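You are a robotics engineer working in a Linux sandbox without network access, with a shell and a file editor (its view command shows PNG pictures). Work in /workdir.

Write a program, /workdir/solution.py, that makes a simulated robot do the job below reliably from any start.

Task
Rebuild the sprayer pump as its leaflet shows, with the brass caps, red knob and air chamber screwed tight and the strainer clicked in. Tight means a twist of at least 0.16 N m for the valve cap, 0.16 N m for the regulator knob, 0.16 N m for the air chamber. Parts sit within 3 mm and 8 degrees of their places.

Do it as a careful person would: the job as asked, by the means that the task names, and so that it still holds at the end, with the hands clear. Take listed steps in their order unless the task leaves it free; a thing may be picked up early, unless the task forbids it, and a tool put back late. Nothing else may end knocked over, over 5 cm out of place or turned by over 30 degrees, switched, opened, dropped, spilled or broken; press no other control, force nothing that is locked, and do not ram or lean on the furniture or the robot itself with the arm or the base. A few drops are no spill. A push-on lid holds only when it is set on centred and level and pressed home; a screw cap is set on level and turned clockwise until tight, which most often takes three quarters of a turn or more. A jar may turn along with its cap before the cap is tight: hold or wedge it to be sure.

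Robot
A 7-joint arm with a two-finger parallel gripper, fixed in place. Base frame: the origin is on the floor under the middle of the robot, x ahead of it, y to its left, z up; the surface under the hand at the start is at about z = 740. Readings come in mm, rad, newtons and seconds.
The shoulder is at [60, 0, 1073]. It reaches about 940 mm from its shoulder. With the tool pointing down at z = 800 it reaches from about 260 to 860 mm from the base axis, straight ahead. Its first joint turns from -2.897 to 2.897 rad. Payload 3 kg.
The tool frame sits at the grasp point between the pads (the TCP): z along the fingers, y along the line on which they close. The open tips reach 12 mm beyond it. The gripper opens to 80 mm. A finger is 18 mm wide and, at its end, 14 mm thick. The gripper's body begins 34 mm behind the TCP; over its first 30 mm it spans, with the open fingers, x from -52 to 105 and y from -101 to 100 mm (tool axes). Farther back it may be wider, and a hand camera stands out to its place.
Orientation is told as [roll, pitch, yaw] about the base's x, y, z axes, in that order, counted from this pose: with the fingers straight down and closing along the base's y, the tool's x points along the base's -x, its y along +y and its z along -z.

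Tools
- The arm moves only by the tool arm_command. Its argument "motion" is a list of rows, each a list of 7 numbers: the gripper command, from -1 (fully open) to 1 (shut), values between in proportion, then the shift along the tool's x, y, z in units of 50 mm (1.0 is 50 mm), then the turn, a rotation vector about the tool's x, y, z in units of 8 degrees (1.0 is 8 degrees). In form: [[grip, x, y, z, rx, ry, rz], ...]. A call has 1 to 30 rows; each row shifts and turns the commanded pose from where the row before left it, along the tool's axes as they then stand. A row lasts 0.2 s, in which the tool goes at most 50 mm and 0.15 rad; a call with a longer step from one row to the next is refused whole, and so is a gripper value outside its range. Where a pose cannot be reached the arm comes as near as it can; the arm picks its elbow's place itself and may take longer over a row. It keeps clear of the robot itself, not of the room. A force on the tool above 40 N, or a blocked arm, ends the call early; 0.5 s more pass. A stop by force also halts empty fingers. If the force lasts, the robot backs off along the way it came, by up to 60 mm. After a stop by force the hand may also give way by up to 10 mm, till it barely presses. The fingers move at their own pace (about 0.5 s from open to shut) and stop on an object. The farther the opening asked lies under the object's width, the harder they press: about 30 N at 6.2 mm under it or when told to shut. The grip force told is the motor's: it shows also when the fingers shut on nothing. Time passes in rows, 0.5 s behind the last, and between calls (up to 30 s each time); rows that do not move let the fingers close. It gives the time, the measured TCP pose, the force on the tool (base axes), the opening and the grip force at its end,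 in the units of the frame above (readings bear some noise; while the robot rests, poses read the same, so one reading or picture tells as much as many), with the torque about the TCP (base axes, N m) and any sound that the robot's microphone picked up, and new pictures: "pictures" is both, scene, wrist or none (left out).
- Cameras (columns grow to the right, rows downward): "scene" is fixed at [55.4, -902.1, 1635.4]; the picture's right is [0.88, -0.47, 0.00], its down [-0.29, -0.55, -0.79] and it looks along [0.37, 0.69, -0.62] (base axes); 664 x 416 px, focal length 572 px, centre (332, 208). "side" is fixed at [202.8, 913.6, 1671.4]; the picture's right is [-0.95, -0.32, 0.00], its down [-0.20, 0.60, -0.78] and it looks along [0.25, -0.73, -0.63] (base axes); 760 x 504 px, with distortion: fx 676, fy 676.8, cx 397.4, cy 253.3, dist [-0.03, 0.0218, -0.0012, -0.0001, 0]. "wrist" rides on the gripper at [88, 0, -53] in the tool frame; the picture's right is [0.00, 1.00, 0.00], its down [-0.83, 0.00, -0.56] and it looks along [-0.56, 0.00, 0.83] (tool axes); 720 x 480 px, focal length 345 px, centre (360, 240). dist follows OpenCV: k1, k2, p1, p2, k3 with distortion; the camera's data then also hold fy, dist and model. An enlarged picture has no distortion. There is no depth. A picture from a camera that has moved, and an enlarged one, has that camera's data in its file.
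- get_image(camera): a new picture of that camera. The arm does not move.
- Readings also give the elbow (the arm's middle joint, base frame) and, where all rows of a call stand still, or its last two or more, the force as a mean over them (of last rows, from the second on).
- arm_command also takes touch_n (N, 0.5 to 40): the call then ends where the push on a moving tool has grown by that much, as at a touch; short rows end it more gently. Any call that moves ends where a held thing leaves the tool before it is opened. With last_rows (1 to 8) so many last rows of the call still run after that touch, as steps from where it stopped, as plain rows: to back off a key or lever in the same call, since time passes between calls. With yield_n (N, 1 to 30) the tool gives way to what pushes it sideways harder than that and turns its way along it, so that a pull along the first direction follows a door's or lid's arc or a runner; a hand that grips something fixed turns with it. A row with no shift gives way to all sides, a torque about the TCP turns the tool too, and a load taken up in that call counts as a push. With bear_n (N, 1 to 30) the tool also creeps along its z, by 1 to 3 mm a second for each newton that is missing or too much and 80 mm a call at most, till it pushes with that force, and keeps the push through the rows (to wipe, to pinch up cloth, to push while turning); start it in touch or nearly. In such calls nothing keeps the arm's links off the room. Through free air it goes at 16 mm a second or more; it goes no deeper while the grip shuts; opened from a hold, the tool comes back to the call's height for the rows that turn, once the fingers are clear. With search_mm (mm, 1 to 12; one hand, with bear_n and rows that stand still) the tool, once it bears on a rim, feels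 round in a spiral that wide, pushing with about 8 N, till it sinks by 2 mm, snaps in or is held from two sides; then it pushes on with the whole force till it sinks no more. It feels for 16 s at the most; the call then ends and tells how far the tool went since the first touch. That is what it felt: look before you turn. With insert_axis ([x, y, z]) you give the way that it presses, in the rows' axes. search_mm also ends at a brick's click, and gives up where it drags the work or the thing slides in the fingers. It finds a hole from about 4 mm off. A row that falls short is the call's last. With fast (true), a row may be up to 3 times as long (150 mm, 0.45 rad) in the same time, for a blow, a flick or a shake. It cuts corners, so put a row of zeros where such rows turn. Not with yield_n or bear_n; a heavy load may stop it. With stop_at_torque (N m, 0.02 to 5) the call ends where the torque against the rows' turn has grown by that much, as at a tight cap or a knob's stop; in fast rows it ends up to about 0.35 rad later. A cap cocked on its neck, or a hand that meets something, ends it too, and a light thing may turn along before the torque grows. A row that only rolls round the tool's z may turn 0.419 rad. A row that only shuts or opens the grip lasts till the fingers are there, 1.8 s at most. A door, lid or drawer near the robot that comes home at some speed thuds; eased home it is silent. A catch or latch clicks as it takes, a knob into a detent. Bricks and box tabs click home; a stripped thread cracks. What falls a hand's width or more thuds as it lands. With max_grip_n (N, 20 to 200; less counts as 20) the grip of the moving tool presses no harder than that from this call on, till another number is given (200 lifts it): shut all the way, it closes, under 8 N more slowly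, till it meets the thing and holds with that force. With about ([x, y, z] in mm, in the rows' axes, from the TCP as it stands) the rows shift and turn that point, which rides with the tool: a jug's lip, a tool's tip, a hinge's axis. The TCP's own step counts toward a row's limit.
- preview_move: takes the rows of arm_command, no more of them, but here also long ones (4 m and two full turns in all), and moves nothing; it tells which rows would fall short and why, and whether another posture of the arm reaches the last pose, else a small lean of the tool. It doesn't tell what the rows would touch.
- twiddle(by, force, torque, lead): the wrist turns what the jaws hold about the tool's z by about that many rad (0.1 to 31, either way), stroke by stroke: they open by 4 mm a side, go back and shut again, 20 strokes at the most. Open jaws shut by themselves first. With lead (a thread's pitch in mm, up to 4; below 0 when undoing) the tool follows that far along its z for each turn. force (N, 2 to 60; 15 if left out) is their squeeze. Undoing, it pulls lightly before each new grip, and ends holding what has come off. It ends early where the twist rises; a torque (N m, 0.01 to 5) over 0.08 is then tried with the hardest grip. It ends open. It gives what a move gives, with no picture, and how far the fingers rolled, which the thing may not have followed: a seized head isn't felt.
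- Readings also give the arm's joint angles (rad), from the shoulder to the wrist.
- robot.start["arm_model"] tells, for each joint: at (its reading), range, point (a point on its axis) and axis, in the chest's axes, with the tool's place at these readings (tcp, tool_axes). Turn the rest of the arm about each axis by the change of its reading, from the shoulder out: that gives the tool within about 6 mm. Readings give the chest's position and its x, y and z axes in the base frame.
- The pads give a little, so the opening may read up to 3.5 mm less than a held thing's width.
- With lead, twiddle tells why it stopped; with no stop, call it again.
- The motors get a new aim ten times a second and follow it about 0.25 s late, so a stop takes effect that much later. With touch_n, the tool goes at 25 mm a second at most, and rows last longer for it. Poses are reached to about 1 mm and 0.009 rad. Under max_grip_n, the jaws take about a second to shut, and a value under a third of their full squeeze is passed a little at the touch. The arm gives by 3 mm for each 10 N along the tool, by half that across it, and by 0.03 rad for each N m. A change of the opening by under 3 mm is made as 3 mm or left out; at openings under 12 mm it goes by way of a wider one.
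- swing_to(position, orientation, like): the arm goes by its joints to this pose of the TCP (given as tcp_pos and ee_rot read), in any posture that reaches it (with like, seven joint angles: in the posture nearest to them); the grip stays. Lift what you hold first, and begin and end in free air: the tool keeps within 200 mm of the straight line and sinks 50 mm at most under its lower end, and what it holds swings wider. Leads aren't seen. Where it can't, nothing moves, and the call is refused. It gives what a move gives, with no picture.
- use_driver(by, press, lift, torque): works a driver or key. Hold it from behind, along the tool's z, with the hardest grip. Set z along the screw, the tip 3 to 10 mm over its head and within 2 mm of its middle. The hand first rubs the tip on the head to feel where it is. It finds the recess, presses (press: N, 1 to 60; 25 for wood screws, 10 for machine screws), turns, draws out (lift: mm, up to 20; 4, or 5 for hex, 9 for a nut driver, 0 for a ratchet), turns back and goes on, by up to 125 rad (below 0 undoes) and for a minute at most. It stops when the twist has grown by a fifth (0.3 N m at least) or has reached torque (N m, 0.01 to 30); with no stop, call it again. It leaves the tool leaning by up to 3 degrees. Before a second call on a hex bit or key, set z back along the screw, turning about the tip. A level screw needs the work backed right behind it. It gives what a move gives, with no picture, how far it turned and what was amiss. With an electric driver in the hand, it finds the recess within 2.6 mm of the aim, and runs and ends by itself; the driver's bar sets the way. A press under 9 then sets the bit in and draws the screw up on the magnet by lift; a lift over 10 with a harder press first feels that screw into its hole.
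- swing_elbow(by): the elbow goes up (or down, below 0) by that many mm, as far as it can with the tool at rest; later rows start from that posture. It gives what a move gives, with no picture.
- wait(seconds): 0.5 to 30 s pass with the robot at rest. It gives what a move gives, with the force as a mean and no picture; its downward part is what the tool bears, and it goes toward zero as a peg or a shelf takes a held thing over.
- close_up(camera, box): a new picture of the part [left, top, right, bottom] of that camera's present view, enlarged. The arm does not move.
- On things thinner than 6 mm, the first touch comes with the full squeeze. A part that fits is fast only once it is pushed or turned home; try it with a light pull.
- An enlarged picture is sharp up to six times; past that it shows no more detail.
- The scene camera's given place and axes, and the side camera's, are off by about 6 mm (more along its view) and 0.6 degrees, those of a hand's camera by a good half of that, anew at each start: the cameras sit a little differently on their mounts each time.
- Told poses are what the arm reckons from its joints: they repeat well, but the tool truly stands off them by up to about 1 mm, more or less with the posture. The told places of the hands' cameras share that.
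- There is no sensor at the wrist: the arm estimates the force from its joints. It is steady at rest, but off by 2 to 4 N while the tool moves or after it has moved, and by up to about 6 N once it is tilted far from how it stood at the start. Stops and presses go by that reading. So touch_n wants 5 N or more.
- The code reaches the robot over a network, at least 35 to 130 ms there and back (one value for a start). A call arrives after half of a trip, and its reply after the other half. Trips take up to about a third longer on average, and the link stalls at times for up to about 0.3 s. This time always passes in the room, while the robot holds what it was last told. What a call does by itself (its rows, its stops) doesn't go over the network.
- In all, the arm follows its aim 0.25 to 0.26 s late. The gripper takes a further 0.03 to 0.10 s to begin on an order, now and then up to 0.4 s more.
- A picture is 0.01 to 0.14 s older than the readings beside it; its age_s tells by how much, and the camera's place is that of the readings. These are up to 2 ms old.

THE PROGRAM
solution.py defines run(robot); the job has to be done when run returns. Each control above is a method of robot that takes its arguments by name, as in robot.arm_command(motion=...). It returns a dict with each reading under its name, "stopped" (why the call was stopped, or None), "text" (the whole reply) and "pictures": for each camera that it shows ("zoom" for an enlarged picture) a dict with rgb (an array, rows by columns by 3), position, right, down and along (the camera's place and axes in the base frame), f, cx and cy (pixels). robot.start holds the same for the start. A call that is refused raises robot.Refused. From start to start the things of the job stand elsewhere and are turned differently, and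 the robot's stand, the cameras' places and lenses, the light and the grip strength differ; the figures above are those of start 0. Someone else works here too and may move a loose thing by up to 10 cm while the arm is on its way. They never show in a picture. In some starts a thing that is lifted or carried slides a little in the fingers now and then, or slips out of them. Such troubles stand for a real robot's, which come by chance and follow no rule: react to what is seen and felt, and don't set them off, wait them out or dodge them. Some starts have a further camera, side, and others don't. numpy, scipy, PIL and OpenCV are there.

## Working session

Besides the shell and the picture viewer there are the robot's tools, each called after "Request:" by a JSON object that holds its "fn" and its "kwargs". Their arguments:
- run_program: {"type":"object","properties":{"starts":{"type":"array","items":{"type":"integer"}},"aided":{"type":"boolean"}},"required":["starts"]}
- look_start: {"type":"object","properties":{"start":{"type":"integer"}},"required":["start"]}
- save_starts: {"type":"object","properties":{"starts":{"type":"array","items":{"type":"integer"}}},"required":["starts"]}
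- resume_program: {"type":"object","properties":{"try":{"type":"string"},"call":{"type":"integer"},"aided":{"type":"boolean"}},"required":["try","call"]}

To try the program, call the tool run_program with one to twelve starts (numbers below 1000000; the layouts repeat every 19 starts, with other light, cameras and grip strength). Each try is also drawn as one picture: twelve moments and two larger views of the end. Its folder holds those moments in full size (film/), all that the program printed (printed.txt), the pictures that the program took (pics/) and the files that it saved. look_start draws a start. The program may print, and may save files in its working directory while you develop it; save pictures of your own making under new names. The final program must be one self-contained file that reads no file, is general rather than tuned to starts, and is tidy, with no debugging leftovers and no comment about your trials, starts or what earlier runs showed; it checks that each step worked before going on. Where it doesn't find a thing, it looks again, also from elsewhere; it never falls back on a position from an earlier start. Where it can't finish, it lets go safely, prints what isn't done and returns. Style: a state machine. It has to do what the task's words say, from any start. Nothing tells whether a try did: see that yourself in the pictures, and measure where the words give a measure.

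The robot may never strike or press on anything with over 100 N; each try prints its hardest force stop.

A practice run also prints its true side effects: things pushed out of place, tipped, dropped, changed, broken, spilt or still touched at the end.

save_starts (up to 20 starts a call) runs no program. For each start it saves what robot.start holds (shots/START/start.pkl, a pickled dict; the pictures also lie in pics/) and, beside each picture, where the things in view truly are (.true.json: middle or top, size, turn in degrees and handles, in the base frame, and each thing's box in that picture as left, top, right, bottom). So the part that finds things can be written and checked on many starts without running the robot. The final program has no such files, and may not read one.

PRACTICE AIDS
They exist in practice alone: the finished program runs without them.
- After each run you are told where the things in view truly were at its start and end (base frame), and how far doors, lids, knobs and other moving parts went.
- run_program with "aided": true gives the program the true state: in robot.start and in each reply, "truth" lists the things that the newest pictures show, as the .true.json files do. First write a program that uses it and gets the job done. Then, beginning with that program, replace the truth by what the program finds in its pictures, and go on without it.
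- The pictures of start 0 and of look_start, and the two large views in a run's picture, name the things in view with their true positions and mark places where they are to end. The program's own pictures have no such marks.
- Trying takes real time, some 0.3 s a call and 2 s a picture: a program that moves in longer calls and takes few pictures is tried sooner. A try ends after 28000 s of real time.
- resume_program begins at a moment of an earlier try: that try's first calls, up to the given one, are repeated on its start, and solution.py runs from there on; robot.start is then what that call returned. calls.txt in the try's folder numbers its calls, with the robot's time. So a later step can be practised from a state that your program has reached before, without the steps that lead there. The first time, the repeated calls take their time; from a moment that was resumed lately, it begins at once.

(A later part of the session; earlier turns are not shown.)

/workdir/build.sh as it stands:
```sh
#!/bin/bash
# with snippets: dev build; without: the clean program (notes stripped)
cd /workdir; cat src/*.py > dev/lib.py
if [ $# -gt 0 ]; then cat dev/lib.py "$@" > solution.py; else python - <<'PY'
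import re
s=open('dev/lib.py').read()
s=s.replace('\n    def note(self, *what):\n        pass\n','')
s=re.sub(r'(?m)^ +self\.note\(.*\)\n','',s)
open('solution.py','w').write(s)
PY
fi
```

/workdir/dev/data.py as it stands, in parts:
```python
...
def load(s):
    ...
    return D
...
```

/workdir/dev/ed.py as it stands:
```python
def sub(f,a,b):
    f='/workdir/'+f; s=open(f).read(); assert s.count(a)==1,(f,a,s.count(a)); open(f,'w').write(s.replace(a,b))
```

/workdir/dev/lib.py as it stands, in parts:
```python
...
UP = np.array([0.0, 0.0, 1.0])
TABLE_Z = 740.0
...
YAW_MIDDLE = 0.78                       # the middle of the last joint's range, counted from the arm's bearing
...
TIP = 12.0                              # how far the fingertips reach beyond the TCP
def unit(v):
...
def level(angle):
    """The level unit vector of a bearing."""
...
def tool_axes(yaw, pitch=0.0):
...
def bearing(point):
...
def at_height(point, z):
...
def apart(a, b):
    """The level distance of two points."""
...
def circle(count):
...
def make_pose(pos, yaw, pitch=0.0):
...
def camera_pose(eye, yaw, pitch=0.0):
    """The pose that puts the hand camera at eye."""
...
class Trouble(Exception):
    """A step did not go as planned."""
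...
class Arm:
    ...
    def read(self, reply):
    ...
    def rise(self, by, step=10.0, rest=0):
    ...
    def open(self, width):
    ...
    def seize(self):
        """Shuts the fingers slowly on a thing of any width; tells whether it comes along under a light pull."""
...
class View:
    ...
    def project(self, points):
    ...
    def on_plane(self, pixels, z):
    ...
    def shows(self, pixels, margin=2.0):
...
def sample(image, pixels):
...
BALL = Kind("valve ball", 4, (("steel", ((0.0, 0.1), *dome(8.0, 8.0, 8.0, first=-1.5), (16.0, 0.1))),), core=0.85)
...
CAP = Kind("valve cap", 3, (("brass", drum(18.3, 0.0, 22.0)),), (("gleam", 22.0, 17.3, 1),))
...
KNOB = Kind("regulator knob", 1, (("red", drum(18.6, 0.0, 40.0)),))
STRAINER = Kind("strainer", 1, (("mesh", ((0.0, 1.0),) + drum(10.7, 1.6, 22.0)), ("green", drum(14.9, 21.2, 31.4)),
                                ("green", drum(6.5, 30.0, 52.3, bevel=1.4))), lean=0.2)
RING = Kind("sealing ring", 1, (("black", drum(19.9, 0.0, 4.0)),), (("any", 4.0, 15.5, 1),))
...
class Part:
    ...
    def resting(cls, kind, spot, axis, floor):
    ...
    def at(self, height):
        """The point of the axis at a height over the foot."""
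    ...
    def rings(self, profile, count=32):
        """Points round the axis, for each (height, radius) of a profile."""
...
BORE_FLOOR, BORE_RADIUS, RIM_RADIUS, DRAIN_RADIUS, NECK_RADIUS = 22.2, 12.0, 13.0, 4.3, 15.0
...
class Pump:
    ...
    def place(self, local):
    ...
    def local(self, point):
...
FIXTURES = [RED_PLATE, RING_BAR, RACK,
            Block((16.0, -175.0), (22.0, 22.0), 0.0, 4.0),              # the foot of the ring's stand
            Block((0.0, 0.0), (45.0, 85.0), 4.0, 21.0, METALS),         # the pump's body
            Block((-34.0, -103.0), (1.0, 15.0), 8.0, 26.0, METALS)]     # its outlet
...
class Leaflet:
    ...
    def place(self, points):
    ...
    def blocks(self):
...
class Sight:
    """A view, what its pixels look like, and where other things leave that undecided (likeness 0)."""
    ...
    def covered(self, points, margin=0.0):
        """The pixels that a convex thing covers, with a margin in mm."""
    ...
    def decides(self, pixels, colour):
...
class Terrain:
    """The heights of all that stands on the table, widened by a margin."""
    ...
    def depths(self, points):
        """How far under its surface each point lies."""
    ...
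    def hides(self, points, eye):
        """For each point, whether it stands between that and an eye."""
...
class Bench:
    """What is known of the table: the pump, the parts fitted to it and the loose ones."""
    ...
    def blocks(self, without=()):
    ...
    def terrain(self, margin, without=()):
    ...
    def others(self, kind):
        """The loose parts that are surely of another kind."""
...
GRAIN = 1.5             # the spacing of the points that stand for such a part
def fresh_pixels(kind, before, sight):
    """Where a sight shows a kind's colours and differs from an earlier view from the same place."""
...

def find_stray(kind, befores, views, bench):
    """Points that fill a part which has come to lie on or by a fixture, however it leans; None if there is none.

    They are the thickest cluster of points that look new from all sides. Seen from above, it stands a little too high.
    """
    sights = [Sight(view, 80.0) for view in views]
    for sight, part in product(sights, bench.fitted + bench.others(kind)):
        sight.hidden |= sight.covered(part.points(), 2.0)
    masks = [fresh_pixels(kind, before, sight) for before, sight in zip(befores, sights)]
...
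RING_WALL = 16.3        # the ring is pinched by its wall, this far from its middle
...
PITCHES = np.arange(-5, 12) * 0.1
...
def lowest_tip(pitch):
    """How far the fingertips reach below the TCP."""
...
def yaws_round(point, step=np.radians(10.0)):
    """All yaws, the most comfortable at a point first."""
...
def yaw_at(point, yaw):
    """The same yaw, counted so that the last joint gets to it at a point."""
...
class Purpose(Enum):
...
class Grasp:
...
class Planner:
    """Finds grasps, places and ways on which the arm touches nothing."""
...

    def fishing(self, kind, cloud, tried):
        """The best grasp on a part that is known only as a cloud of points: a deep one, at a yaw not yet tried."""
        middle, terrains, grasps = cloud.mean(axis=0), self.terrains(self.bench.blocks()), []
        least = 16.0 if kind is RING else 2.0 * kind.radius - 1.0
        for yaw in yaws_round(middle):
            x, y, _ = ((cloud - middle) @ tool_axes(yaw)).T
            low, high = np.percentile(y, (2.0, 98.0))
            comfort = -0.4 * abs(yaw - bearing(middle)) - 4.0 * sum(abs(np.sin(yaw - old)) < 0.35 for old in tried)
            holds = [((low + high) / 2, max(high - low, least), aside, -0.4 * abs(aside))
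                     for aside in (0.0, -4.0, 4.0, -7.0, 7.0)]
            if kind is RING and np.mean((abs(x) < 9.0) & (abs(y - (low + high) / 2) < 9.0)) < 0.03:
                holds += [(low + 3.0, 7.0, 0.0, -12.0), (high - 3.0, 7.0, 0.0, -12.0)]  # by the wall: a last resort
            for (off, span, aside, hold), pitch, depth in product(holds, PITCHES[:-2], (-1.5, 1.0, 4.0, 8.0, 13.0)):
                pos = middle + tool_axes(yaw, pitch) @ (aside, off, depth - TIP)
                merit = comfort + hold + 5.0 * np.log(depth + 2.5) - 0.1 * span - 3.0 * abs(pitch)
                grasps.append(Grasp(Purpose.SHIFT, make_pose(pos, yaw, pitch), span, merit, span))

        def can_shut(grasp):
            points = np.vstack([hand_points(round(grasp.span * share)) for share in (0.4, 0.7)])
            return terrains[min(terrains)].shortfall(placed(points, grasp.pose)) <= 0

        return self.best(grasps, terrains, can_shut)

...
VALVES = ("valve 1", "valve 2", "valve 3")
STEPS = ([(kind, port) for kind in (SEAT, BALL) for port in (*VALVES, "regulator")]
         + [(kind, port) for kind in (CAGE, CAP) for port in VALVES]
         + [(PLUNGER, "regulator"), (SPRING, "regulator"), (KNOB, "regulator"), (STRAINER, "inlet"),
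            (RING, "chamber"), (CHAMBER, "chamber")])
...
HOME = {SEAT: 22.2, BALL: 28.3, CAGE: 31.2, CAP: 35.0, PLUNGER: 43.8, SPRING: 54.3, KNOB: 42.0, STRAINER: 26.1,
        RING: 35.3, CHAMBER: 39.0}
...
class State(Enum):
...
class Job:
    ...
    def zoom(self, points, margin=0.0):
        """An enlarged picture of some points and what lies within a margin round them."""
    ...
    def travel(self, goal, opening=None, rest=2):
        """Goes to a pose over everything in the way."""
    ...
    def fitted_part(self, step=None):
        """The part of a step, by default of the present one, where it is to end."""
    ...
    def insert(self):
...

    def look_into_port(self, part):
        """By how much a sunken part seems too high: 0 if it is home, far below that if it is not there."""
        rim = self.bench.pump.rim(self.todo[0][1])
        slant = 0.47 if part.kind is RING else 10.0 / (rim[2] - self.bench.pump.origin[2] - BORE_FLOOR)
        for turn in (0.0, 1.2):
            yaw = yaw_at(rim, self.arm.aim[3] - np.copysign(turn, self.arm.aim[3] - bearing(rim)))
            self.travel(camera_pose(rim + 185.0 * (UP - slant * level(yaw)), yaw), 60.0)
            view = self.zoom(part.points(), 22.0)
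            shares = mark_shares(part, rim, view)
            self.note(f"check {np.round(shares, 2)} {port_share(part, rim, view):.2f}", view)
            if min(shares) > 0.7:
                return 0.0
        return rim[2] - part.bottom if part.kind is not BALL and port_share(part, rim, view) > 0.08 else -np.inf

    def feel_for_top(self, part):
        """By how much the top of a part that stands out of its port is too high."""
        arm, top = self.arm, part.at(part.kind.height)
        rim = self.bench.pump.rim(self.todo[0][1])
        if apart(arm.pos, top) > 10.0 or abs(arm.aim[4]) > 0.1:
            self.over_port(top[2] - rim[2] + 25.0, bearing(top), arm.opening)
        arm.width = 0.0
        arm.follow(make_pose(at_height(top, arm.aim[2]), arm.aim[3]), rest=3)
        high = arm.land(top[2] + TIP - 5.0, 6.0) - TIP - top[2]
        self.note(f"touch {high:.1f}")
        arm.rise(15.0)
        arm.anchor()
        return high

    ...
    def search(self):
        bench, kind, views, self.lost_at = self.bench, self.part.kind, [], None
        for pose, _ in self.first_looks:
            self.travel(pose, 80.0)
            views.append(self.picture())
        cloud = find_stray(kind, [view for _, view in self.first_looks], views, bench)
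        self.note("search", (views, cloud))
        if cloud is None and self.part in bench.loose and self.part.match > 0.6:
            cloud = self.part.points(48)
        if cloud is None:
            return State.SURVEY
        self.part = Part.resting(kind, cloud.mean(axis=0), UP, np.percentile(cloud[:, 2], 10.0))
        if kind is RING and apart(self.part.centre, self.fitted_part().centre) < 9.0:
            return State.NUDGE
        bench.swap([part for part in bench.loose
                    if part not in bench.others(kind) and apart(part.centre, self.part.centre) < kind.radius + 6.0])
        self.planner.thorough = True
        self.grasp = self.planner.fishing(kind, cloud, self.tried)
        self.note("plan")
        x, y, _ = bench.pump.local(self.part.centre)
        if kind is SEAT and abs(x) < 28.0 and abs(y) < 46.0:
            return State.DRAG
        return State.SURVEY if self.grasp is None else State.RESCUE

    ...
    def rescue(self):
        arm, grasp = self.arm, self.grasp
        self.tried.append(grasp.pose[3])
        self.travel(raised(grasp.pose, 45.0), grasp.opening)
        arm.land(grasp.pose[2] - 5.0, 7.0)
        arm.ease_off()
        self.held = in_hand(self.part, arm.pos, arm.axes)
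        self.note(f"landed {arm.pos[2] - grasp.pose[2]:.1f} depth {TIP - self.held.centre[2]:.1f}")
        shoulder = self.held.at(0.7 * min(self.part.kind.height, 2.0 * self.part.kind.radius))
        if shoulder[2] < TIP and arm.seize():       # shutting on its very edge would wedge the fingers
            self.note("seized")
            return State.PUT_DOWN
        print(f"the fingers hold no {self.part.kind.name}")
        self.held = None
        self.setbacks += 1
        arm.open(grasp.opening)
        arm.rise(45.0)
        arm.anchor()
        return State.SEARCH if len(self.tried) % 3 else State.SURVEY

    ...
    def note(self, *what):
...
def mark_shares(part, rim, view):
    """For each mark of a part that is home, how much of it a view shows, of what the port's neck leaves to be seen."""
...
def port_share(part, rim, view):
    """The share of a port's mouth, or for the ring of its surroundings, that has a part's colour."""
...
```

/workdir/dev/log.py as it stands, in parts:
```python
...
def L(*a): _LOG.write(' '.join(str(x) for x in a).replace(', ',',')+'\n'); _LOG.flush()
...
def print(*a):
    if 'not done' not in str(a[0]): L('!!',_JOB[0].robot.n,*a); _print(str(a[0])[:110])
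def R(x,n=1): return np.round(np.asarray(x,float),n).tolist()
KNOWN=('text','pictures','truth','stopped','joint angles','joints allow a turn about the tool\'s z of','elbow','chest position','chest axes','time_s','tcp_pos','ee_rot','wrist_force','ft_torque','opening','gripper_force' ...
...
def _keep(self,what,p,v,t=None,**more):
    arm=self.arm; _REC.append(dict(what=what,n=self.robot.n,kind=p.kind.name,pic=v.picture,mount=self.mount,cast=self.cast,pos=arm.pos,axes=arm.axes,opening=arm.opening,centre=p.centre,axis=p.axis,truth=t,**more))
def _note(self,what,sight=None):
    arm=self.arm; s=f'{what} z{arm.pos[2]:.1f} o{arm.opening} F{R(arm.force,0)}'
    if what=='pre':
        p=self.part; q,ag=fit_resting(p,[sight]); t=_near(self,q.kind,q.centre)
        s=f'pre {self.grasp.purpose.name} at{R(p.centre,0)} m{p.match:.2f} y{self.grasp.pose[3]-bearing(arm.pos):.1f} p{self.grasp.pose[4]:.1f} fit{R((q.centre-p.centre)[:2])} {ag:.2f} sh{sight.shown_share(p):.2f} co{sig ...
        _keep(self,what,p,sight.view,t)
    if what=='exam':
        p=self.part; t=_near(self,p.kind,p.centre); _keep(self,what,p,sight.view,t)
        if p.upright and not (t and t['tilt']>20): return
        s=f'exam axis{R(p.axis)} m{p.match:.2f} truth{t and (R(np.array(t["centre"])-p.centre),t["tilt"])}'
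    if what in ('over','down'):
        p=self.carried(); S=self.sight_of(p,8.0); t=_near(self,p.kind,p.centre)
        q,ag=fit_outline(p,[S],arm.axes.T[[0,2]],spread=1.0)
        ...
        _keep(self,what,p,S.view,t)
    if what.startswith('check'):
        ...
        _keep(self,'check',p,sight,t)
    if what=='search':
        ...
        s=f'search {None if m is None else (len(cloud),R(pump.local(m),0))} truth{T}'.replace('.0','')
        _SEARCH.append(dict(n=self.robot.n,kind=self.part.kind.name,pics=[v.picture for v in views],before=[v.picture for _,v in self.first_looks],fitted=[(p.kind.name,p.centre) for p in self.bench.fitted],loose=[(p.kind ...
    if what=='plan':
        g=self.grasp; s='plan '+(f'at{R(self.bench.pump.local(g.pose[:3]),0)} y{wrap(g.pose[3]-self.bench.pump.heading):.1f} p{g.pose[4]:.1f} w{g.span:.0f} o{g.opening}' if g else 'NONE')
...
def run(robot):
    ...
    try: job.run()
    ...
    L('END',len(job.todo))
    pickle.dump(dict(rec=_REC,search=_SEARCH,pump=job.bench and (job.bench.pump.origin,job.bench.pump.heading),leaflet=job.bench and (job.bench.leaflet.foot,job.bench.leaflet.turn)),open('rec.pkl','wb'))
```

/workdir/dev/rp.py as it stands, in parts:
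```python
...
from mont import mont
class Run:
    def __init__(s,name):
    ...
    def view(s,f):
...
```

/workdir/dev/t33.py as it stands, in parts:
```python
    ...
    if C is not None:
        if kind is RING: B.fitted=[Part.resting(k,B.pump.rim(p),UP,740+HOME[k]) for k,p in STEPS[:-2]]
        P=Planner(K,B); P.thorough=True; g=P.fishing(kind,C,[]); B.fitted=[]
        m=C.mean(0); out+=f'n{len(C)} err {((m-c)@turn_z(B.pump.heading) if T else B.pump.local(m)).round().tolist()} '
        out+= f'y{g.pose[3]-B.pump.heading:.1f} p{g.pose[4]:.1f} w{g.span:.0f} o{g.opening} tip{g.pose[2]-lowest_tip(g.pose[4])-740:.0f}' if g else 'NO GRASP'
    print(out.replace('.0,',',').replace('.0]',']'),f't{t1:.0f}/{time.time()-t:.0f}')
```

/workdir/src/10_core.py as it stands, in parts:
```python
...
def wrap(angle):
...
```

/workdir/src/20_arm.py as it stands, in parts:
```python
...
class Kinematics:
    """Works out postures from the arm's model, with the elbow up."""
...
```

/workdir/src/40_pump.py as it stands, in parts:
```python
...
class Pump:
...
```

```bash
cd /workdir && cp -r src dev/src_043 && cat src/10_core.py && cat src/30_view.py && sed -n 136,200p src/45_station.py
```

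```text
"""Rebuilds the sprayer pump from its loose parts, in the order of its leaflet.

Lengths are in mm, angles in rad. The tool is always held with its closing axis level, so that
its orientation is a yaw about the vertical and a pitch about that axis (above 0: camera side up).
"""
from dataclasses import dataclass, field, replace
from enum import Enum, auto
from functools import cached_property, lru_cache
from itertools import islice, product

import cv2
import numpy as np
from scipy.ndimage import gaussian_filter1d, map_coordinates
from scipy.optimize import least_squares
from scipy.spatial import cKDTree
from scipy.spatial.transform import Rotation

# ------------------------------------------------------------------------------------ geometry

UP = np.array([0.0, 0.0, 1.0])
TABLE_Z = 740.0
SHOULDER_X = 60.0
YAW_MIDDLE = 0.78                       # the middle of the last joint's range, counted from the arm's bearing
CAMERA_AT = np.array([88.0, 0.0, -53.0])
CAMERA_AXES = np.array([[0.0, -0.827, -0.562], [1.0, 0.0, 0.0], [0.0, -0.562, 0.827]])
TIP = 12.0                              # how far the fingertips reach beyond the TCP


def unit(v):
    return v / np.linalg.norm(v, axis=-1, keepdims=True)


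def wrap(angle):
    return (angle + np.pi) % (2 * np.pi) - np.pi


def level(angle):
    """The level unit vector of a bearing."""
    return np.array([np.cos(angle), np.sin(angle), 0.0])


def turn_z(angle):
    c, s = np.cos(angle), np.sin(angle)
    return np.array([[c, -s, 0.0], [s, c, 0.0], [0.0, 0.0, 1.0]])


def tool_axes(yaw, pitch=0.0):
    c, s = np.cos(pitch), np.sin(pitch)
    return turn_z(yaw) @ np.array([[-c, 0.0, -s], [0.0, 1.0, 0.0], [s, 0.0, -c]])


def bearing(point):
    return np.arctan2(point[1], point[0] - SHOULDER_X)


def at_height(point, z):
    return np.array([point[0], point[1], z], float)


def apart(a, b):
    """The level distance of two points."""
    return float(np.hypot(a[0] - b[0], a[1] - b[1]))


def circle(count):
    angles = np.arange(count) * 2 * np.pi / count
    return np.column_stack([np.cos(angles), np.sin(angles), np.zeros(count)])


def corners(low, high):
    return np.array([(x, y, z) for x in (low[0], high[0]) for y in (low[1], high[1]) for z in (low[2], high[2])], float)


def lattice(low, high, spacing):
    """Points all over the surface of a box."""
    ticks = [np.linspace(a, b, int(np.ceil((b - a) / spacing)) + 1) for a, b in zip(low, high)]
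    points = np.stack(np.meshgrid(*ticks), axis=-1).reshape(-1, 3)
    return points[np.any((points == low) | (points == high), axis=1)]


def make_pose(pos, yaw, pitch=0.0):
    return np.array([*pos, yaw, pitch], float)


def raised(pose, by):
    return pose + (0.0, 0.0, by, 0.0, 0.0)


def camera_pose(eye, yaw, pitch=0.0):
    """The pose that puts the hand camera at eye."""
    return make_pose(eye - tool_axes(yaw, pitch) @ CAMERA_AT, yaw, pitch)


class Trouble(Exception):
    """A step did not go as planned."""


# ------------------------------------------------------------------------------------ pictures

WOOD_TINT = np.array([0.24, -0.29])     # log(red / green), log(blue / green) of the table's top


class View:
    """A picture with its camera. mount is the camera's shift and turn from its told pose."""

    def __init__(self, picture, mount=np.zeros(6), cast=np.zeros(2)):
        self.picture, self.cast = picture, cast
        self.rgb = np.asarray(picture["rgb"], np.float32)
        self.height, self.width = self.rgb.shape[:2]
        self.f, self.centre = picture["f"], np.array([picture["cx"], picture["cy"]]) - 0.5
        u, _, vt = np.linalg.svd(np.column_stack([picture[key] for key in ("right", "down", "along")]))
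        self.told = u @ vt
        self.remount(mount)

    def remount(self, mount):
        self.eye = self.picture["position"] + self.told @ mount[:3]
        self.axes = self.told @ Rotation.from_rotvec(mount[3:]).as_matrix()

    def project(self, points):
        seen = (points - self.eye) @ self.axes
        return self.centre + self.f * seen[..., :2] / np.maximum(seen[..., 2:], 1.0)

    def rays(self, pixels):
        flat = (np.asarray(pixels, float) - self.centre) / self.f
        return np.concatenate([flat, np.ones_like(flat[..., :1])], axis=-1) @ self.axes.T

    def on_plane(self, pixels, z):
        rays = self.rays(pixels)
        return self.eye + rays * (z - self.eye[2]) / np.minimum(rays[..., 2:], -1e-3)

    def grid(self):
        return np.stack(np.meshgrid(np.arange(self.width), np.arange(self.height)), axis=-1)

    def scale(self, point):
        """Pixels to the millimetre at a point."""
        return self.f / max((point - self.eye) @ self.axes[:, 2], 1.0)

    def shows(self, pixels, margin=2.0):
        return np.all((pixels > margin) & (pixels < np.array([self.width, self.height]) - 1 - margin), axis=-1)

    def tints(self, blur=0.8):
        """Redness, blueness (both without the camera's cast) and brightness of each pixel."""
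        logs = np.log(cv2.GaussianBlur(self.rgb, (0, 0), blur) + 8.0)
        return logs[..., 0] - logs[..., 1] - self.cast[0], logs[..., 2] - logs[..., 1] - self.cast[1], logs[..., 1]

    def colour_cast(self):
        red, blue, _ = self.tints()
        wood = (abs(red - WOOD_TINT[0]) < 0.13) & (abs(blue - WOOD_TINT[1]) < 0.18)
        return self.cast + [np.median(red[wood]), np.median(blue[wood])] - WOOD_TINT


def sample(image, pixels):
    return map_coordinates(image, [pixels[..., 1], pixels[..., 0]], order=1, mode="nearest")


def outward(ring):
    """The outward normals of a closed, convex line of pixels."""
    tangents = np.roll(ring, -1, axis=0) - np.roll(ring, 1, axis=0)
    normals = unit(np.column_stack([tangents[:, 1], -tangents[:, 0]]) + 1e-9)
    return normals * np.sign(np.sum((ring - ring.mean(axis=0)) * normals))


def probe(image, pixels, normals, reach, blur, ridge=False):
    """Finds the steepest rise, or the brightest ridge, within reach along each normal.

    Gives the pixels found and their strength, which is 0 where there is no peak within reach.
    """
    step, pad = 0.25, int(12 * blur)
    offsets = np.arange(-int(reach / step) - pad, int(reach / step) + pad + 1) * step
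    profiles = sample(image, pixels[:, None] + normals[:, None] * offsets[:, None])
    response = gaussian_filter1d(profiles, blur / step, axis=1, order=1) * blur / step
    if ridge:
        response = -np.gradient(response, axis=1) * blur / step
    response = response[:, pad:-pad]
    best = response.argmax(axis=1)
    strength = response.max(axis=1) * ((best > 0) & (best < response.shape[1] - 1))
    return pixels + normals * offsets[pad:-pad][best][:, None], strength

                                                 ramp(light, 0.0, 0.3)]))   # a glare turns it pink
    like["white"] = every([like["steel"], ramp(light, 0.1, 0.5)])
    like["dark"] = every([like["steel"], ramp(light, 0.5, 0.1)])
    like["black"] = every([like["steel"], ramp(light, 0.0, -0.3)])
    like["hollow"] = np.minimum(ramp(light, 0.8, 0.4), 0.8)
    like["mesh"] = np.maximum(like["steel"], like["green"])
    like["gleam"] = np.maximum.reduce([like["brass"], every([ramp(light, 0.4, 0.7), ramp(red, 0.3, 0.15)]),
                                       ramp(view.rgb[..., 1], 215.0, 245.0)])
    return like


class Sight:
    """A view, what its pixels look like, and where other things leave that undecided (likeness 0)."""

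    def __init__(self, view, opening):
        self.view, self.like = view, likeness(view)
        self.hidden = np.zeros((view.height, view.width), bool)
        self.vague = {colour: self.hidden.copy() for colour in COLOURS}
        axes = view.told @ CAMERA_AXES.T
        tcp = view.picture["position"] - axes @ CAMERA_AT
        for shell in finger_shells(opening):
            self.hidden |= self.covered(tcp + shell @ axes.T, 0.7 if shell[:, 2].max() > 0 else 3.0)

    def covered(self, points, margin=0.0):
        """The pixels that a convex thing covers, with a margin in mm."""
        depths = (points - self.view.eye) @ self.view.axes[:, 2] - 5.0
        front, back = points[depths > 0], points[depths <= 0]
        if not len(front):
            return np.zeros_like(self.hidden)
        shares = depths[depths > 0][:, None] / (depths[depths > 0][:, None] - depths[depths <= 0])
        cuts = front[:, None] + shares[..., None] * (back - front[:, None])
        mask = paint(np.zeros(self.hidden.shape, np.uint8), self.view.project(np.vstack([front, *cuts])))
        size = 2 * int(round(min(margin * self.view.scale(points.mean(axis=0)), 20.0))) + 1
        return cv2.dilate(mask, np.ones((size, size), np.uint8)) > 0

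    def ignore(self, points, colours=COLOURS, margin=1.5):
        mask = self.covered(points, margin)
        for colour in colours:
            self.vague[colour] |= mask

    def evidence(self, colour):
        return np.where(self.hidden | (self.vague[colour] & (self.like[colour] > -0.5)), 0.0, self.like[colour])

    def decides(self, pixels, colour):
        columns, rows = np.round(np.clip(pixels, 0, (self.view.width - 1, self.view.height - 1))).astype(int).T
        return self.view.shows(pixels) & ~self.hidden[rows, columns] & ~self.vague[colour][rows, columns]

    def face_of(self, part):
        """Pixels spread over a part's picture, for each of its pieces with its colour."""
        inner = [(colour, [(h, r * share) for h, r in profile[1:-1] for share in (0.75, 0.9)])
                 for colour, profile in part.kind.pieces]
        return [(colour, self.view.project(part.coloured(profile, 12))) for colour, profile in inner]

    def shown_share(self, part):
        return float(np.mean(np.concatenate([self.decides(pixels, colour) for colour, pixels in self.face_of(part)])))

    def colour_share(self, part):
        """The share of a part's picture that has the part's colour."""
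        return float(np.mean(np.concatenate([sample(self.like["gleam" if colour == "brass" else colour], pixels) > -0.3
                                             for colour, pixels in self.face_of(part)])))


def resting_axes(kind, upset):
    """The ways in which a kind can rest, each with a weight for how likely that is; upset if one has had a fall."""
    if kind in (BALL, RING):
```

```bash
cd /workdir && python - <<'E'
import sys; sys.path.insert(0,'dev')
from ed import sub
s=open('src/55_stray.py').read()
s=s[:s.index('def find_stray')]+'''class Stray:
    """A part that has come to lie on or by a fixture, however it leans. It shows as a change since earlier views."""

    def __init__(self, kind, befores, views, bench):
        self.kind, self.solid = kind, replace(bench, loose=[]).terrain(0.0)
        self.sights = [Sight(view, 80.0) for view in views]
        for sight, part in product(self.sights, bench.others(kind) + bench.fitted * (kind is not RING)):
            sight.hidden |= sight.covered(part.points(), 2.0)
        self.masks = [fresh_pixels(kind, before, sight) for before, sight in zip(befores, self.sights)]

    def votes(self, points, blur=0.3):
        """For each point, the number of views in which it looks new, less those in which it does not."""
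        total = np.zeros(len(points))
        for sight, mask in zip(self.sights, self.masks):
            pixels = sight.view.project(points)
            seen = sight.decides(pixels, "steel") & ~self.solid.hides(points, sight.view.eye)
            new = sample(cv2.GaussianBlur(mask.astype(float), (0, 0), blur), pixels) * sight.view.shows(pixels)
            total += new - (1.0 - new) * seen
        return total

    def cloud(self):
        """Points that roughly fill it, or None: the thickest cluster of those that look new from all sides."""
        kind, size = self.kind, np.hypot(self.kind.height, 2.0 * self.kind.radius)
        points = np.vstack([sight.view.on_plane(np.argwhere(mask)[:, ::-1], z)
                            for sight, mask in zip(self.sights, self.masks) for z in TABLE_Z + GRAIN * np.arange(1, 48)])
        points = points[Terrain(self.solid.pump, FIXTURES, 35.0, floor=-100.0).depths(points) > -70.0]
        points = np.unique(np.round(points / GRAIN), axis=0) * GRAIN
        points = points[(self.solid.depths(points) < 2.0) & (self.solid.depths(points) > -0.9 * size)]
        votes, fewest = self.votes(points), 0.3 * np.pi * kind.radius ** 2 * kind.height / GRAIN ** 3
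        for least in (2.5, 1.5):
            cloud = points[votes > least]
            if len(cloud) > fewest:
                tree, radius = cKDTree(cloud[:, :2]), 0.6 * size
                spots = np.vstack([cloud + step for step in circle(8) * kind.radius])[:, :2]
                spots = np.unique(np.round(spots / 3.0), axis=0) * 3.0
                spot = spots[tree.query_ball_point(spots, radius, return_length=True).argmax()]
                cloud = cloud[tree.query_ball_point(spot, radius)]
                if len(cloud) > fewest:
                    return cloud - UP * 3.0     # seen only from above, it stands a little too high
        return None

    def ring(self, near):
        """The ring near a point whose wall gets the most votes; places and leans are tried in ever finer steps."""
        chance, best = np.random.default_rng(0), np.tile([*near, 0.0, 0.0, 0.0], (30, 1))
        for spread in (8.0, 5.0, 3.0, 2.0, 1.0, 0.5):
            tries = np.repeat(best, 80, axis=0) + chance.normal(0.0, spread, (2400, 6)) * (1, 1, 1, 0.07, 0.07, 0)
            turns = Rotation.from_rotvec(-tries[:, 3:]).as_matrix()
            walls = (tries[:, None, :3] + (RING.radius - 2.0) * circle(24) @ turns).reshape(-1, 3)
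            votes = self.votes(walls, 0.7 + 0.5 * spread) - 2.0 * (self.solid.depths(walls) > 0.0)
            best = tries[np.argsort(-votes.reshape(len(tries), -1).sum(axis=1))[:30]]
        axis = Rotation.from_rotvec(best[0, 3:]).apply(UP)
        return Part(RING, best[0, :3], np.copysign(1.0, axis[2]) * axis)


def holds_across(kind, cloud):
    """Ways to take a cloud of points as a whole. Each is a point, a yaw, a width and a merit."""
    holds, middle = [], cloud.mean(axis=0)
    for yaw in yaws_round(middle):
        across = tool_axes(yaw)[:, 1]
        low, high = np.percentile((cloud - middle) @ across, (2.0, 98.0))
        span = max(high - low, 2.0 * kind.radius - 1.0)
        holds.append((middle + across * (low + high) / 2, yaw, span, -0.1 * span))
    return holds


def holds_on_wall(ring):
    """Ways to pinch a ring's wall where it runs about level; its high side is best."""
    holds = []
    for spot, turn in product(ring.rings([(RING.height / 2, RING_WALL)], 24), (0.0, np.pi)):
        x, y, z = unit(np.cross(ring.axis, spot - ring.centre))
        if abs(z) < 0.55 and spot[2] > ring.centre[2] - 7.0:
            holds.append((spot, yaw_at(spot, np.arctan2(y, x) + turn), 7.0, 0.2 * (spot - ring.centre)[2]))
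    return holds
'''
open('src/55_stray.py','w').write(s)
s=open('src/60_plan.py').read()
a=s.index('    def fishing('); b=s.index('        def can_shut')
s=s[:a]+'''    def fishing(self, cloud, holds, tried):
        """The best grasp by one of some holds on a cloud of points: a deep one, at a yaw not yet tried."""
        terrains, grasps = self.terrains(self.bench.blocks()), []
        for (point, yaw, span, merit), pitch in product(holds, PITCHES[:-2]):
            axes = tool_axes(yaw, pitch)
            merit -= 0.4 * abs(yaw - bearing(point)) + 4.0 * sum(abs(np.sin(yaw - old)) < 0.35 for old in tried)
            for aside, depth in product((0.0, -4.0, 4.0, -7.0, 7.0), (-1.5, 0.5, 4.0, 8.0, 13.0)):
                pos = point + axes @ (aside, 0.0, depth - TIP)
                x, y, z = ((cloud - pos) @ axes).T
                under_fingers = np.mean((abs(x) < 9.0) & (abs(abs(y) - span / 2 - 10.0) < 7.0) & (z < TIP))
                hold = 5.0 * np.log(depth + 2.5) - 0.4 * abs(aside) - 3.0 * abs(pitch) - 150.0 * under_fingers
                grasps.append(Grasp(Purpose.SHIFT, make_pose(pos, yaw, pitch), span, merit + hold, span))

'''+s[b:]
open('src/60_plan.py','w').write(s)
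sub('src/70_job.py','''        cloud = find_stray(kind, [view for _, view in self.first_looks], views, bench)
''','''        stray = Stray(kind, [view for _, view in self.first_looks], views, bench)
        cloud = stray.cloud()
''')
sub('src/70_job.py','''        self.part = Part.resting(kind, cloud.mean(axis=0), UP, np.percentile(cloud[:, 2], 10.0))
        if kind is RING and apart(self.part.centre, self.fitted_part().centre) < 9.0:
            return State.NUDGE
''','''        if kind is RING:
            self.part = stray.ring(cloud.mean(axis=0))
            self.note("ringfit")
            if apart(self.part.centre, self.fitted_part().centre) < 9.0:
                return State.NUDGE
            cloud, holds = self.part.rings([(2.0, 16.5), (2.0, 19.0)], 72), holds_on_wall(self.part)
        else:
            self.part = Part.resting(kind, cloud.mean(axis=0), UP, np.percentile(cloud[:, 2], 10.0))
            holds = holds_across(kind, cloud)
''')
sub('src/70_job.py',"self.planner.fishing(kind, cloud, self.tried)","self.planner.fishing(cloud, holds, self.tried)")
sub('src/70_job.py','''        shoulder = self.held.at(0.7 * min(self.part.kind.height, 2.0 * self.part.kind.radius))
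        if shoulder[2] < TIP and arm.seize():       # shutting on its very edge would wedge the fingers
''','''        shoulders = self.held.rings([(0.7 * min(kind.height, 2.0 * kind.radius), RING_WALL * (kind is RING))])
        shoulder = shoulders[np.hypot(*shoulders.T[:2]).argmin()]
        if shoulder[2] < TIP and arm.seize():       # shutting on its very edge would wedge the fingers
''')
sub('src/70_job.py','''        arm, grasp = self.arm, self.grasp
        self.tried''','''        arm, grasp, kind = self.arm, self.grasp, self.part.kind
        self.tried''')
sub('src/70_job.py','''        print(f"the fingers hold no {self.part.kind.name}")''','''        print(f"the fingers hold no {kind.name}")''')
s=open('src/70_job.py').read()
a=s.index('    def look_into_port('); b=s.index('    def feel_for_top')
s=s[:a]+'''    def look_into_port(self, part):
        """By how much a sunken part seems too high: 0 if it is home, far below that if it is not there.

        One that lies on the rim can seem home from one side, so after any doubt it has to from two.
        """
        rim, first, passes = self.bench.pump.rim(self.todo[0][1]), self.arm.aim[3], 0
        slant = 0.47 if part.kind is RING else 10.0 / (rim[2] - self.bench.pump.origin[2] - BORE_FLOOR)
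        for turn in (0.0, 1.1, 2.2):
            yaw = yaw_at(rim, first - np.copysign(turn, first - bearing(rim) - YAW_MIDDLE))
            self.travel(camera_pose(rim + 185.0 * (UP - slant * level(yaw)), yaw), 60.0)
            view = self.zoom(part.points(), 22.0)
            shares = mark_shares(part, rim, view)
            self.note(f"check {np.round(shares, 2)} {port_share(part, rim, view):.2f}", view)
            passes += min(shares) > 0.7
            if passes == (2 if turn or self.setbacks else 1):
                return 0.0
        return rim[2] - part.bottom if part.kind is not BALL and port_share(part, rim, view) > 0.08 else -np.inf

'''+s[b:]
open('src/70_job.py','w').write(s)
# dev log: small files
sub('dev/log.py',"pics=[v.picture for v in views],before=[v.picture for _,v in self.first_looks]","pics=[PK(v.picture) for v in views],mount=self.mount,cast=self.cast")
sub('dev/log.py',"pic=v.picture,","pic=PK(v.picture,'.jpg'),")
sub('dev/log.py',"def R(x,n=1)","def PK(p,e='.png'): return {**p,'rgb':cv2.imencode(e,np.asarray(p['rgb'],np.uint8))[1]}\ndef R(x,n=1)")
sub('dev/log.py',"    pickle.dump(dict(rec=_REC,search=_SEARCH,","    pickle.dump(_SEARCH[:14],open('search.pkl','wb'))\n    pickle.dump(dict(rec=_REC,before=[PK(v.picture) for _,v in job.first_looks],")
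sub('dev/log.py',"    if what=='plan':","""    if what=='ringfit': s=f'ringfit {R(self.bench.pump.local(self.part.centre))} tilt {np.degrees(np.arccos(self.part.axis[2])):.0f}'
    if what=='plan':""")
s=open('dev/rp.py').read()
s=s.replace("class Run:","def UN(p): return {**p,'rgb':cv2.imdecode(p['rgb'],1)}\nclass Run:")
open('dev/rp.py','w').write(s)
E
cat > dev/ringdrop.py <<'E'

# ---- test: fit knob and strainer only, then drop the ring again and again on the way to its port
def setup(job):
    rng=np.random.default_rng(job.seed); insert=job.insert; n=[0]
    job.todo[:]=[(KNOB,'regulator'),(STRAINER,'inlet'),(RING,'chamber')]
    SPOTS=[(rng.uniform(-15,25),rng.uniform(-125,-100)),(rng.uniform(5,35),rng.uniform(-42,-25)),(rng.uniform(45,70),rng.uniform(-50,30)),(rng.uniform(-5,15),rng.uniform(20,40)),(rng.uniform(26,34),rng.uniform(-76,-66))]
    def f():
        key=job.todo[0]; arm=job.arm
        if key[0] is RING and n[0]<len(SPOTS):
            pump=job.bench.pump
            if n[0]==0: job.bench.fitted+=[job.fitted_part((CAP,p)) for p in VALVES]
            spot=pump.place((*SPOTS[n[0]],0)); n[0]+=1; yaw=yaw_at(spot,pump.heading)
            pose=make_pose(at_height(spot-tool_axes(yaw)@job.held.centre,844),yaw)
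            job.travel(pose); job.setbacks=0; job.tried=[]; arm.open(16); arm.rise(20)
            L(f'INJECT #{job.robot.n}',key[0].name,R(pump.local(spot),0))
            raise Trouble('the part has slipped out of the fingers')
        return insert()
    job.insert=f
PATIENCE=7
E
./build.sh dev/log.py dev/ringdrop.py; python -c "import ast;ast.parse(open('solution.py').read())"; awk 'length>120' dev/lib.py
```

```text
                            for sight, mask in zip(self.sights, self.masks) for z in TABLE_Z + GRAIN * np.arange(1, 48)])
```

```bash
cd /workdir && python - <<'E'
import sys; sys.path.insert(0,'dev')
from ed import sub
sub('src/55_stray.py','''        points = np.vstack([sight.view.on_plane(np.argwhere(mask)[:, ::-1], z)
                            for sight, mask in zip(self.sights, self.masks) for z in TABLE_Z + GRAIN * np.arange(1, 48)])
''','''        points = np.vstack([sight.view.on_plane(np.argwhere(mask)[:, ::-1], TABLE_Z + GRAIN * layer)
                            for sight, mask in zip(self.sights, self.masks) for layer in range(1, 48)])
''')
E
./build.sh dev/log.py dev/ringdrop.py; ls shots/0/start.pkl dev/bench*.pkl | head -3; cat > dev/t57.py <<'E'
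import sys,time; sys.path.insert(0,'/workdir/dev')
from rp import *
st=pickle.load(open('/workdir/shots/0/start.pkl','rb')); K=Kinematics(st)
B=Bench(Pump(np.array([664.,float(sys.argv[1]),740.]),0.0))
B.fitted=[Part.resting(k,B.pump.rim(p),UP,740+HOME[k]) for k,p in STEPS[:-2]]
for c,t,hi in [((20,-29,33),32,0),((-7,-116,7),15,90),((0,-30,23),0,0),((0,30,23),0,0),((17,-132,2),0,0),((34,-119,7),14,90),((83,-173,2),0,0),((108,-179,2),0,0),((64,-30,14),25,180),((85,0,2),0,0),((-70,-30,9),20,0),((30,-69,55),42,-40),((52,-30,28),80,180)]:
    t=np.radians(t); ring=Part(RING,B.pump.place(c),UP*np.cos(t)-level(np.radians(hi))*np.sin(t))
    P=Planner(K,B); P.thorough=True; t0=time.time()
    g=P.fishing(ring.rings([(2.0,16.5),(2.0,19.0)],72),holds_on_wall(ring),[])
    print(c,'NONE' if g is None else f'{B.pump.local(g.pose[:3]).round().tolist()} y{wrap(g.pose[3]):.1f} p{g.pose[4]:.1f} o{g.opening} tip{g.pose[2]-lowest_tip(g.pose[4])-740:.1f} m{g.merit:.1f}',f'{time.time()-t0:.0f}s',flush=True)
E
timeout 500 python dev/t57.py -110
```

```text
dev/bench0.pkl
dev/bench1.pkl
dev/bench10.pkl
(20, -29, 33) [34.0, -33.0, 46.0] y1.6 p0.1 o19 tip33.2 m15.4 3s
(-7, -116, 7) [9.0, -122.0, 17.0] y-1.6 p0.5 o15 tip2.2 m6.3 3s
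(0, -30, 23) [0.0, -47.0, 34.0] y0.3 p0.0 o11 tip22.5 m-3.2 2s
(0, 30, 23) NONE 2s
(17, -132, 2) [33.0, -126.0, 14.0] y-1.6 p0.1 o19 tip1.3 m6.4 3s
(34, -119, 7) [18.0, -124.0, 15.0] y-1.6 p0.1 o15 tip1.7 m9.7 2s
(83, -173, 2) [87.0, -157.0, 14.0] y-0.3 p0.0 o19 tip1.5 m11.3 2s
(108, -179, 2) [104.0, -195.0, 14.0] y-0.3 p0.0 o19 tip1.5 m11.3 2s
(64, -30, 14) [70.0, -46.0, 20.0] y0.0 p0.3 o15 tip6.3 m9.5 2s
(85, 0, 2) [88.0, 16.0, 15.0] y-0.0 p0.2 o19 tip1.7 m5.2 2s
(-70, -30, 9) [-73.0, -14.0, 16.0] y0.0 p-0.4 o15 tip1.8 m10.8 2s
(30, -69, 55) NONE 1s
(52, -30, 28) [49.0, -34.0, 48.0] y1.6 p0.0 o15 tip35.5 m16.9 1s
```

Request:
{"fn": "run_program", "kwargs": {"starts": [96,97,100], "aided": true}}

```text
start 96: the program ran to its end; ended at 778 s after 418 calls; force stops 0; side effects: none; picture: runs/044_start96/film.png
truly, at the start (base frame, mm): valve seat middle [771.0, -71.0, 744.0], turned -114.0 degrees; valve ball middle [563.0, -47.0, 748.0], turned -172.0 degrees; valve seat middle [419.0, 44.0, 744.0], turned 174.0 degrees; valve ball middle [589.0, 7.0, 748.0], turned -68.0 degrees; valve seat middle [530.0, 81.0, 744.0], turned -44.0 degrees; valve ball middle [751.0, 95.0, 748.0], turned -59.0 degrees; valve seat middle [542.0, 6.0, 744.0], turned -37.0 degrees; valve ball middle [790.0, 38.0, 748.0], turned -165.0 degrees; valve cage middle [855.0, 155.0, 751.0], turned -94.0 degrees; valve cage middle [474.0, 114.0, 751.0], turned 44.0 degrees; valve cage middle [680.0, 287.0, 751.0], turned 35.0 degrees; regulator plunger middle [572.0, 182.0, 754.0], turned -167.0 degrees; regulator spring middle [505.0, 237.0, 751.0], turned 53.0 degrees; sealing ring middle [680.0, -285.0, 757.0], turned -90.0 degrees; valve cap middle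 [509.0, -466.0, 751.0], turned 65.0 degrees; valve cap middle [543.0, -124.0, 751.0], turned -45.0 degrees
truly, at the end (base frame, mm): valve seat middle [771.0, -71.0, 744.0], turned -114.0 degrees; valve ball middle [563.0, -47.0, 748.0], turned -172.0 degrees; valve seat middle [419.0, 44.0, 744.0], turned 174.0 degrees; valve ball middle [589.0, 7.0, 748.0], turned -68.0 degrees; valve seat middle [530.0, 81.0, 744.0], turned -44.0 degrees; valve ball middle [751.0, 95.0, 748.0], turned -59.0 degrees; valve seat middle [542.0, 6.0, 744.0], turned -37.0 degrees; valve ball middle [790.0, 38.0, 748.0], turned -165.0 degrees; valve cage middle [855.0, 155.0, 751.0], turned -94.0 degrees; valve cage middle [474.0, 114.0, 751.0], turned 44.0 degrees; valve cage middle [680.0, 287.0, 751.0], turned 35.0 degrees; regulator plunger middle [482.0, 151.0, 754.0], turned -157.0 degrees; regulator spring middle [505.0, 237.0, 751.0], turned 53.0 degrees; sealing ring middle [653.0, -168.0, 777.0], turned 65.0 degrees; valve cap middle [509.0, -466.0, 751.0], turned 65.0 degrees; valve cap middle [543.0, -124.0, 751.0], turned -45.0 degrees
insert: the part has slipped out of the fingers
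insert: the part has slipped out of the fingers
the sealing ring is not at its port
the sealing ring is not where it was
choose: no sealing ring is in sight
the sealing ring is not at its port
choose: no sealing ring is in sight

start 97: the program ran to its end; ended at 1472 s after 782 calls; force stops 0; side effects: none; picture: runs/044_start97/film.png
truly, at the start (base frame, mm): valve seat middle [721.0, 135.0, 744.0], turned 44.0 degrees; valve ball middle [674.0, 290.0, 748.0], turned -156.0 degrees; valve seat middle [446.0, 274.0, 744.0], turned 29.0 degrees; valve ball middle [596.0, 79.0, 748.0], turned -104.0 degrees; valve seat middle [784.0, -187.0, 744.0], turned 1.0 degrees; valve ball middle [789.0, 137.0, 748.0], turned -64.0 degrees; valve seat middle [781.0, 14.0, 744.0], turned -69.0 degrees; valve ball middle [510.0, -112.0, 748.0], turned -174.0 degrees; valve cage middle [794.0, 84.0, 751.0], turned -11.0 degrees; valve cage middle [523.0, 37.0, 751.0], turned -146.0 degrees; valve cage middle [750.0, 218.0, 751.0], turned -66.0 degrees; regulator plunger middle [469.0, -38.0, 754.0], turned -124.0 degrees; regulator spring middle [729.0, 342.0, 751.0], turned -114.0 degrees; sealing ring middle [680.0, -235.0, 757.0], turned -90.0 degrees; valve cap middle [539.0, -29.0, 751.0], turned -73.0 degrees; valve cap middle [578.0, -242.0, 751.0], turned 147.0 degrees
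truly, at the end (base frame, mm): valve seat middle [721.0, 135.0, 744.0], turned 44.0 degrees; valve ball middle [674.0, 290.0, 748.0], turned -156.0 degrees; valve seat middle [446.0, 274.0, 744.0], turned 29.0 degrees; valve ball middle [596.0, 79.0, 748.0], turned -104.0 degrees; valve seat middle [784.0, -187.0, 744.0], turned 1.0 degrees; valve ball middle [789.0, 137.0, 748.0], turned -64.0 degrees; valve seat middle [781.0, 14.0, 744.0], turned -69.0 degrees; valve ball middle [510.0, -112.0, 748.0], turned -174.0 degrees; valve cage middle [794.0, 84.0, 751.0], turned -11.0 degrees; valve cage middle [523.0, 37.0, 751.0], turned -146.0 degrees; valve cage middle [750.0, 218.0, 751.0], turned -66.0 degrees; regulator plunger middle [469.0, -38.0, 754.0], turned -124.0 degrees; regulator spring middle [729.0, 342.0, 751.0], turned -114.0 degrees; sealing ring middle [665.0, -26.0, 763.0], turned 171.0 degrees; valve cap middle [539.0, -29.0, 751.0], turned -73.0 degrees; valve cap middle [578.0, -242.0, 751.0], turned 147.0 degrees
insert: the part has slipped out of the fingers
insert: the part has slipped out of the fingers
insert: the part has slipped out of the fingers
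the sealing ring is not at its port
insert: the part has slipped out of the fingers
the sealing ring is not where it was
choose: no sealing ring is in sight

start 100: the program ran to its end; ended at 788 s after 421 calls; force stops 0; side effects: none; picture: runs/044_start100/film.png
truly, at the start (base frame, mm): valve seat middle [780.0, -282.0, 744.0], turned -59.0 degrees; valve ball middle [763.0, 67.0, 748.0], turned 72.0 degrees; valve seat middle [723.0, 21.0, 744.0], turned 82.0 degrees; valve ball middle [606.0, 179.0, 748.0], turned 167.0 degrees; valve seat middle [568.0, -332.0, 744.0], turned 83.0 degrees; valve ball middle [779.0, -102.0, 748.0], turned -4.0 degrees; valve seat middle [539.0, -108.0, 744.0], turned -130.0 degrees; valve ball middle [735.0, -360.0, 748.0], turned -168.0 degrees; valve cage middle [803.0, 179.0, 751.0], turned -177.0 degrees; valve cage middle [793.0, -230.0, 751.0], turned 64.0 degrees; valve cage middle [863.0, 76.0, 751.0], turned 132.0 degrees; regulator plunger middle [785.0, -161.0, 754.0], turned 134.0 degrees; regulator spring middle [931.0, 146.0, 751.0], turned 134.0 degrees; sealing ring middle [680.0, -385.0, 757.0], turned -90.0 degrees; valve cap middle [455.0, -397.0, 751.0], turned -150.0 degrees; valve cap middle [477.0, -230.0, 751.0], turned 87.0 degrees
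truly, at the end (base frame, mm): valve seat middle [780.0, -282.0, 744.0], turned -59.0 degrees; valve ball middle [763.0, 67.0, 748.0], turned 72.0 degrees; valve seat middle [723.0, 21.0, 744.0], turned 82.0 degrees; valve ball middle [606.0, 179.0, 748.0], turned 167.0 degrees; valve seat middle [568.0, -332.0, 744.0], turned 83.0 degrees; valve ball middle [779.0, -102.0, 748.0], turned -4.0 degrees; valve seat middle [539.0, -108.0, 744.0], turned -130.0 degrees; valve ball middle [735.0, -360.0, 748.0], turned -168.0 degrees; valve cage middle [803.0, 179.0, 751.0], turned -177.0 degrees; valve cage middle [793.0, -230.0, 751.0], turned 64.0 degrees; valve cage middle [863.0, 76.0, 751.0], turned 132.0 degrees; regulator plunger middle [785.0, -161.0, 754.0], turned 134.0 degrees; regulator spring middle [931.0, 146.0, 751.0], turned 134.0 degrees; sealing ring middle [661.0, -246.0, 763.0], turned 26.0 degrees; valve cap middle [455.0, -397.0, 751.0], turned -150.0 degrees; valve cap middle [477.0, -230.0, 751.0], turned 87.0 degrees
insert: the part has slipped out of the fingers
the sealing ring seems to have been moved
insert: the part has slipped out of the fingers
the sealing ring is not at its port
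the fingers hold no sealing ring
the fingers hold no sealing ring
the fingers hold no sealing ring
the sealing ring is not where it was
choose: no sealing ring is in sight
```

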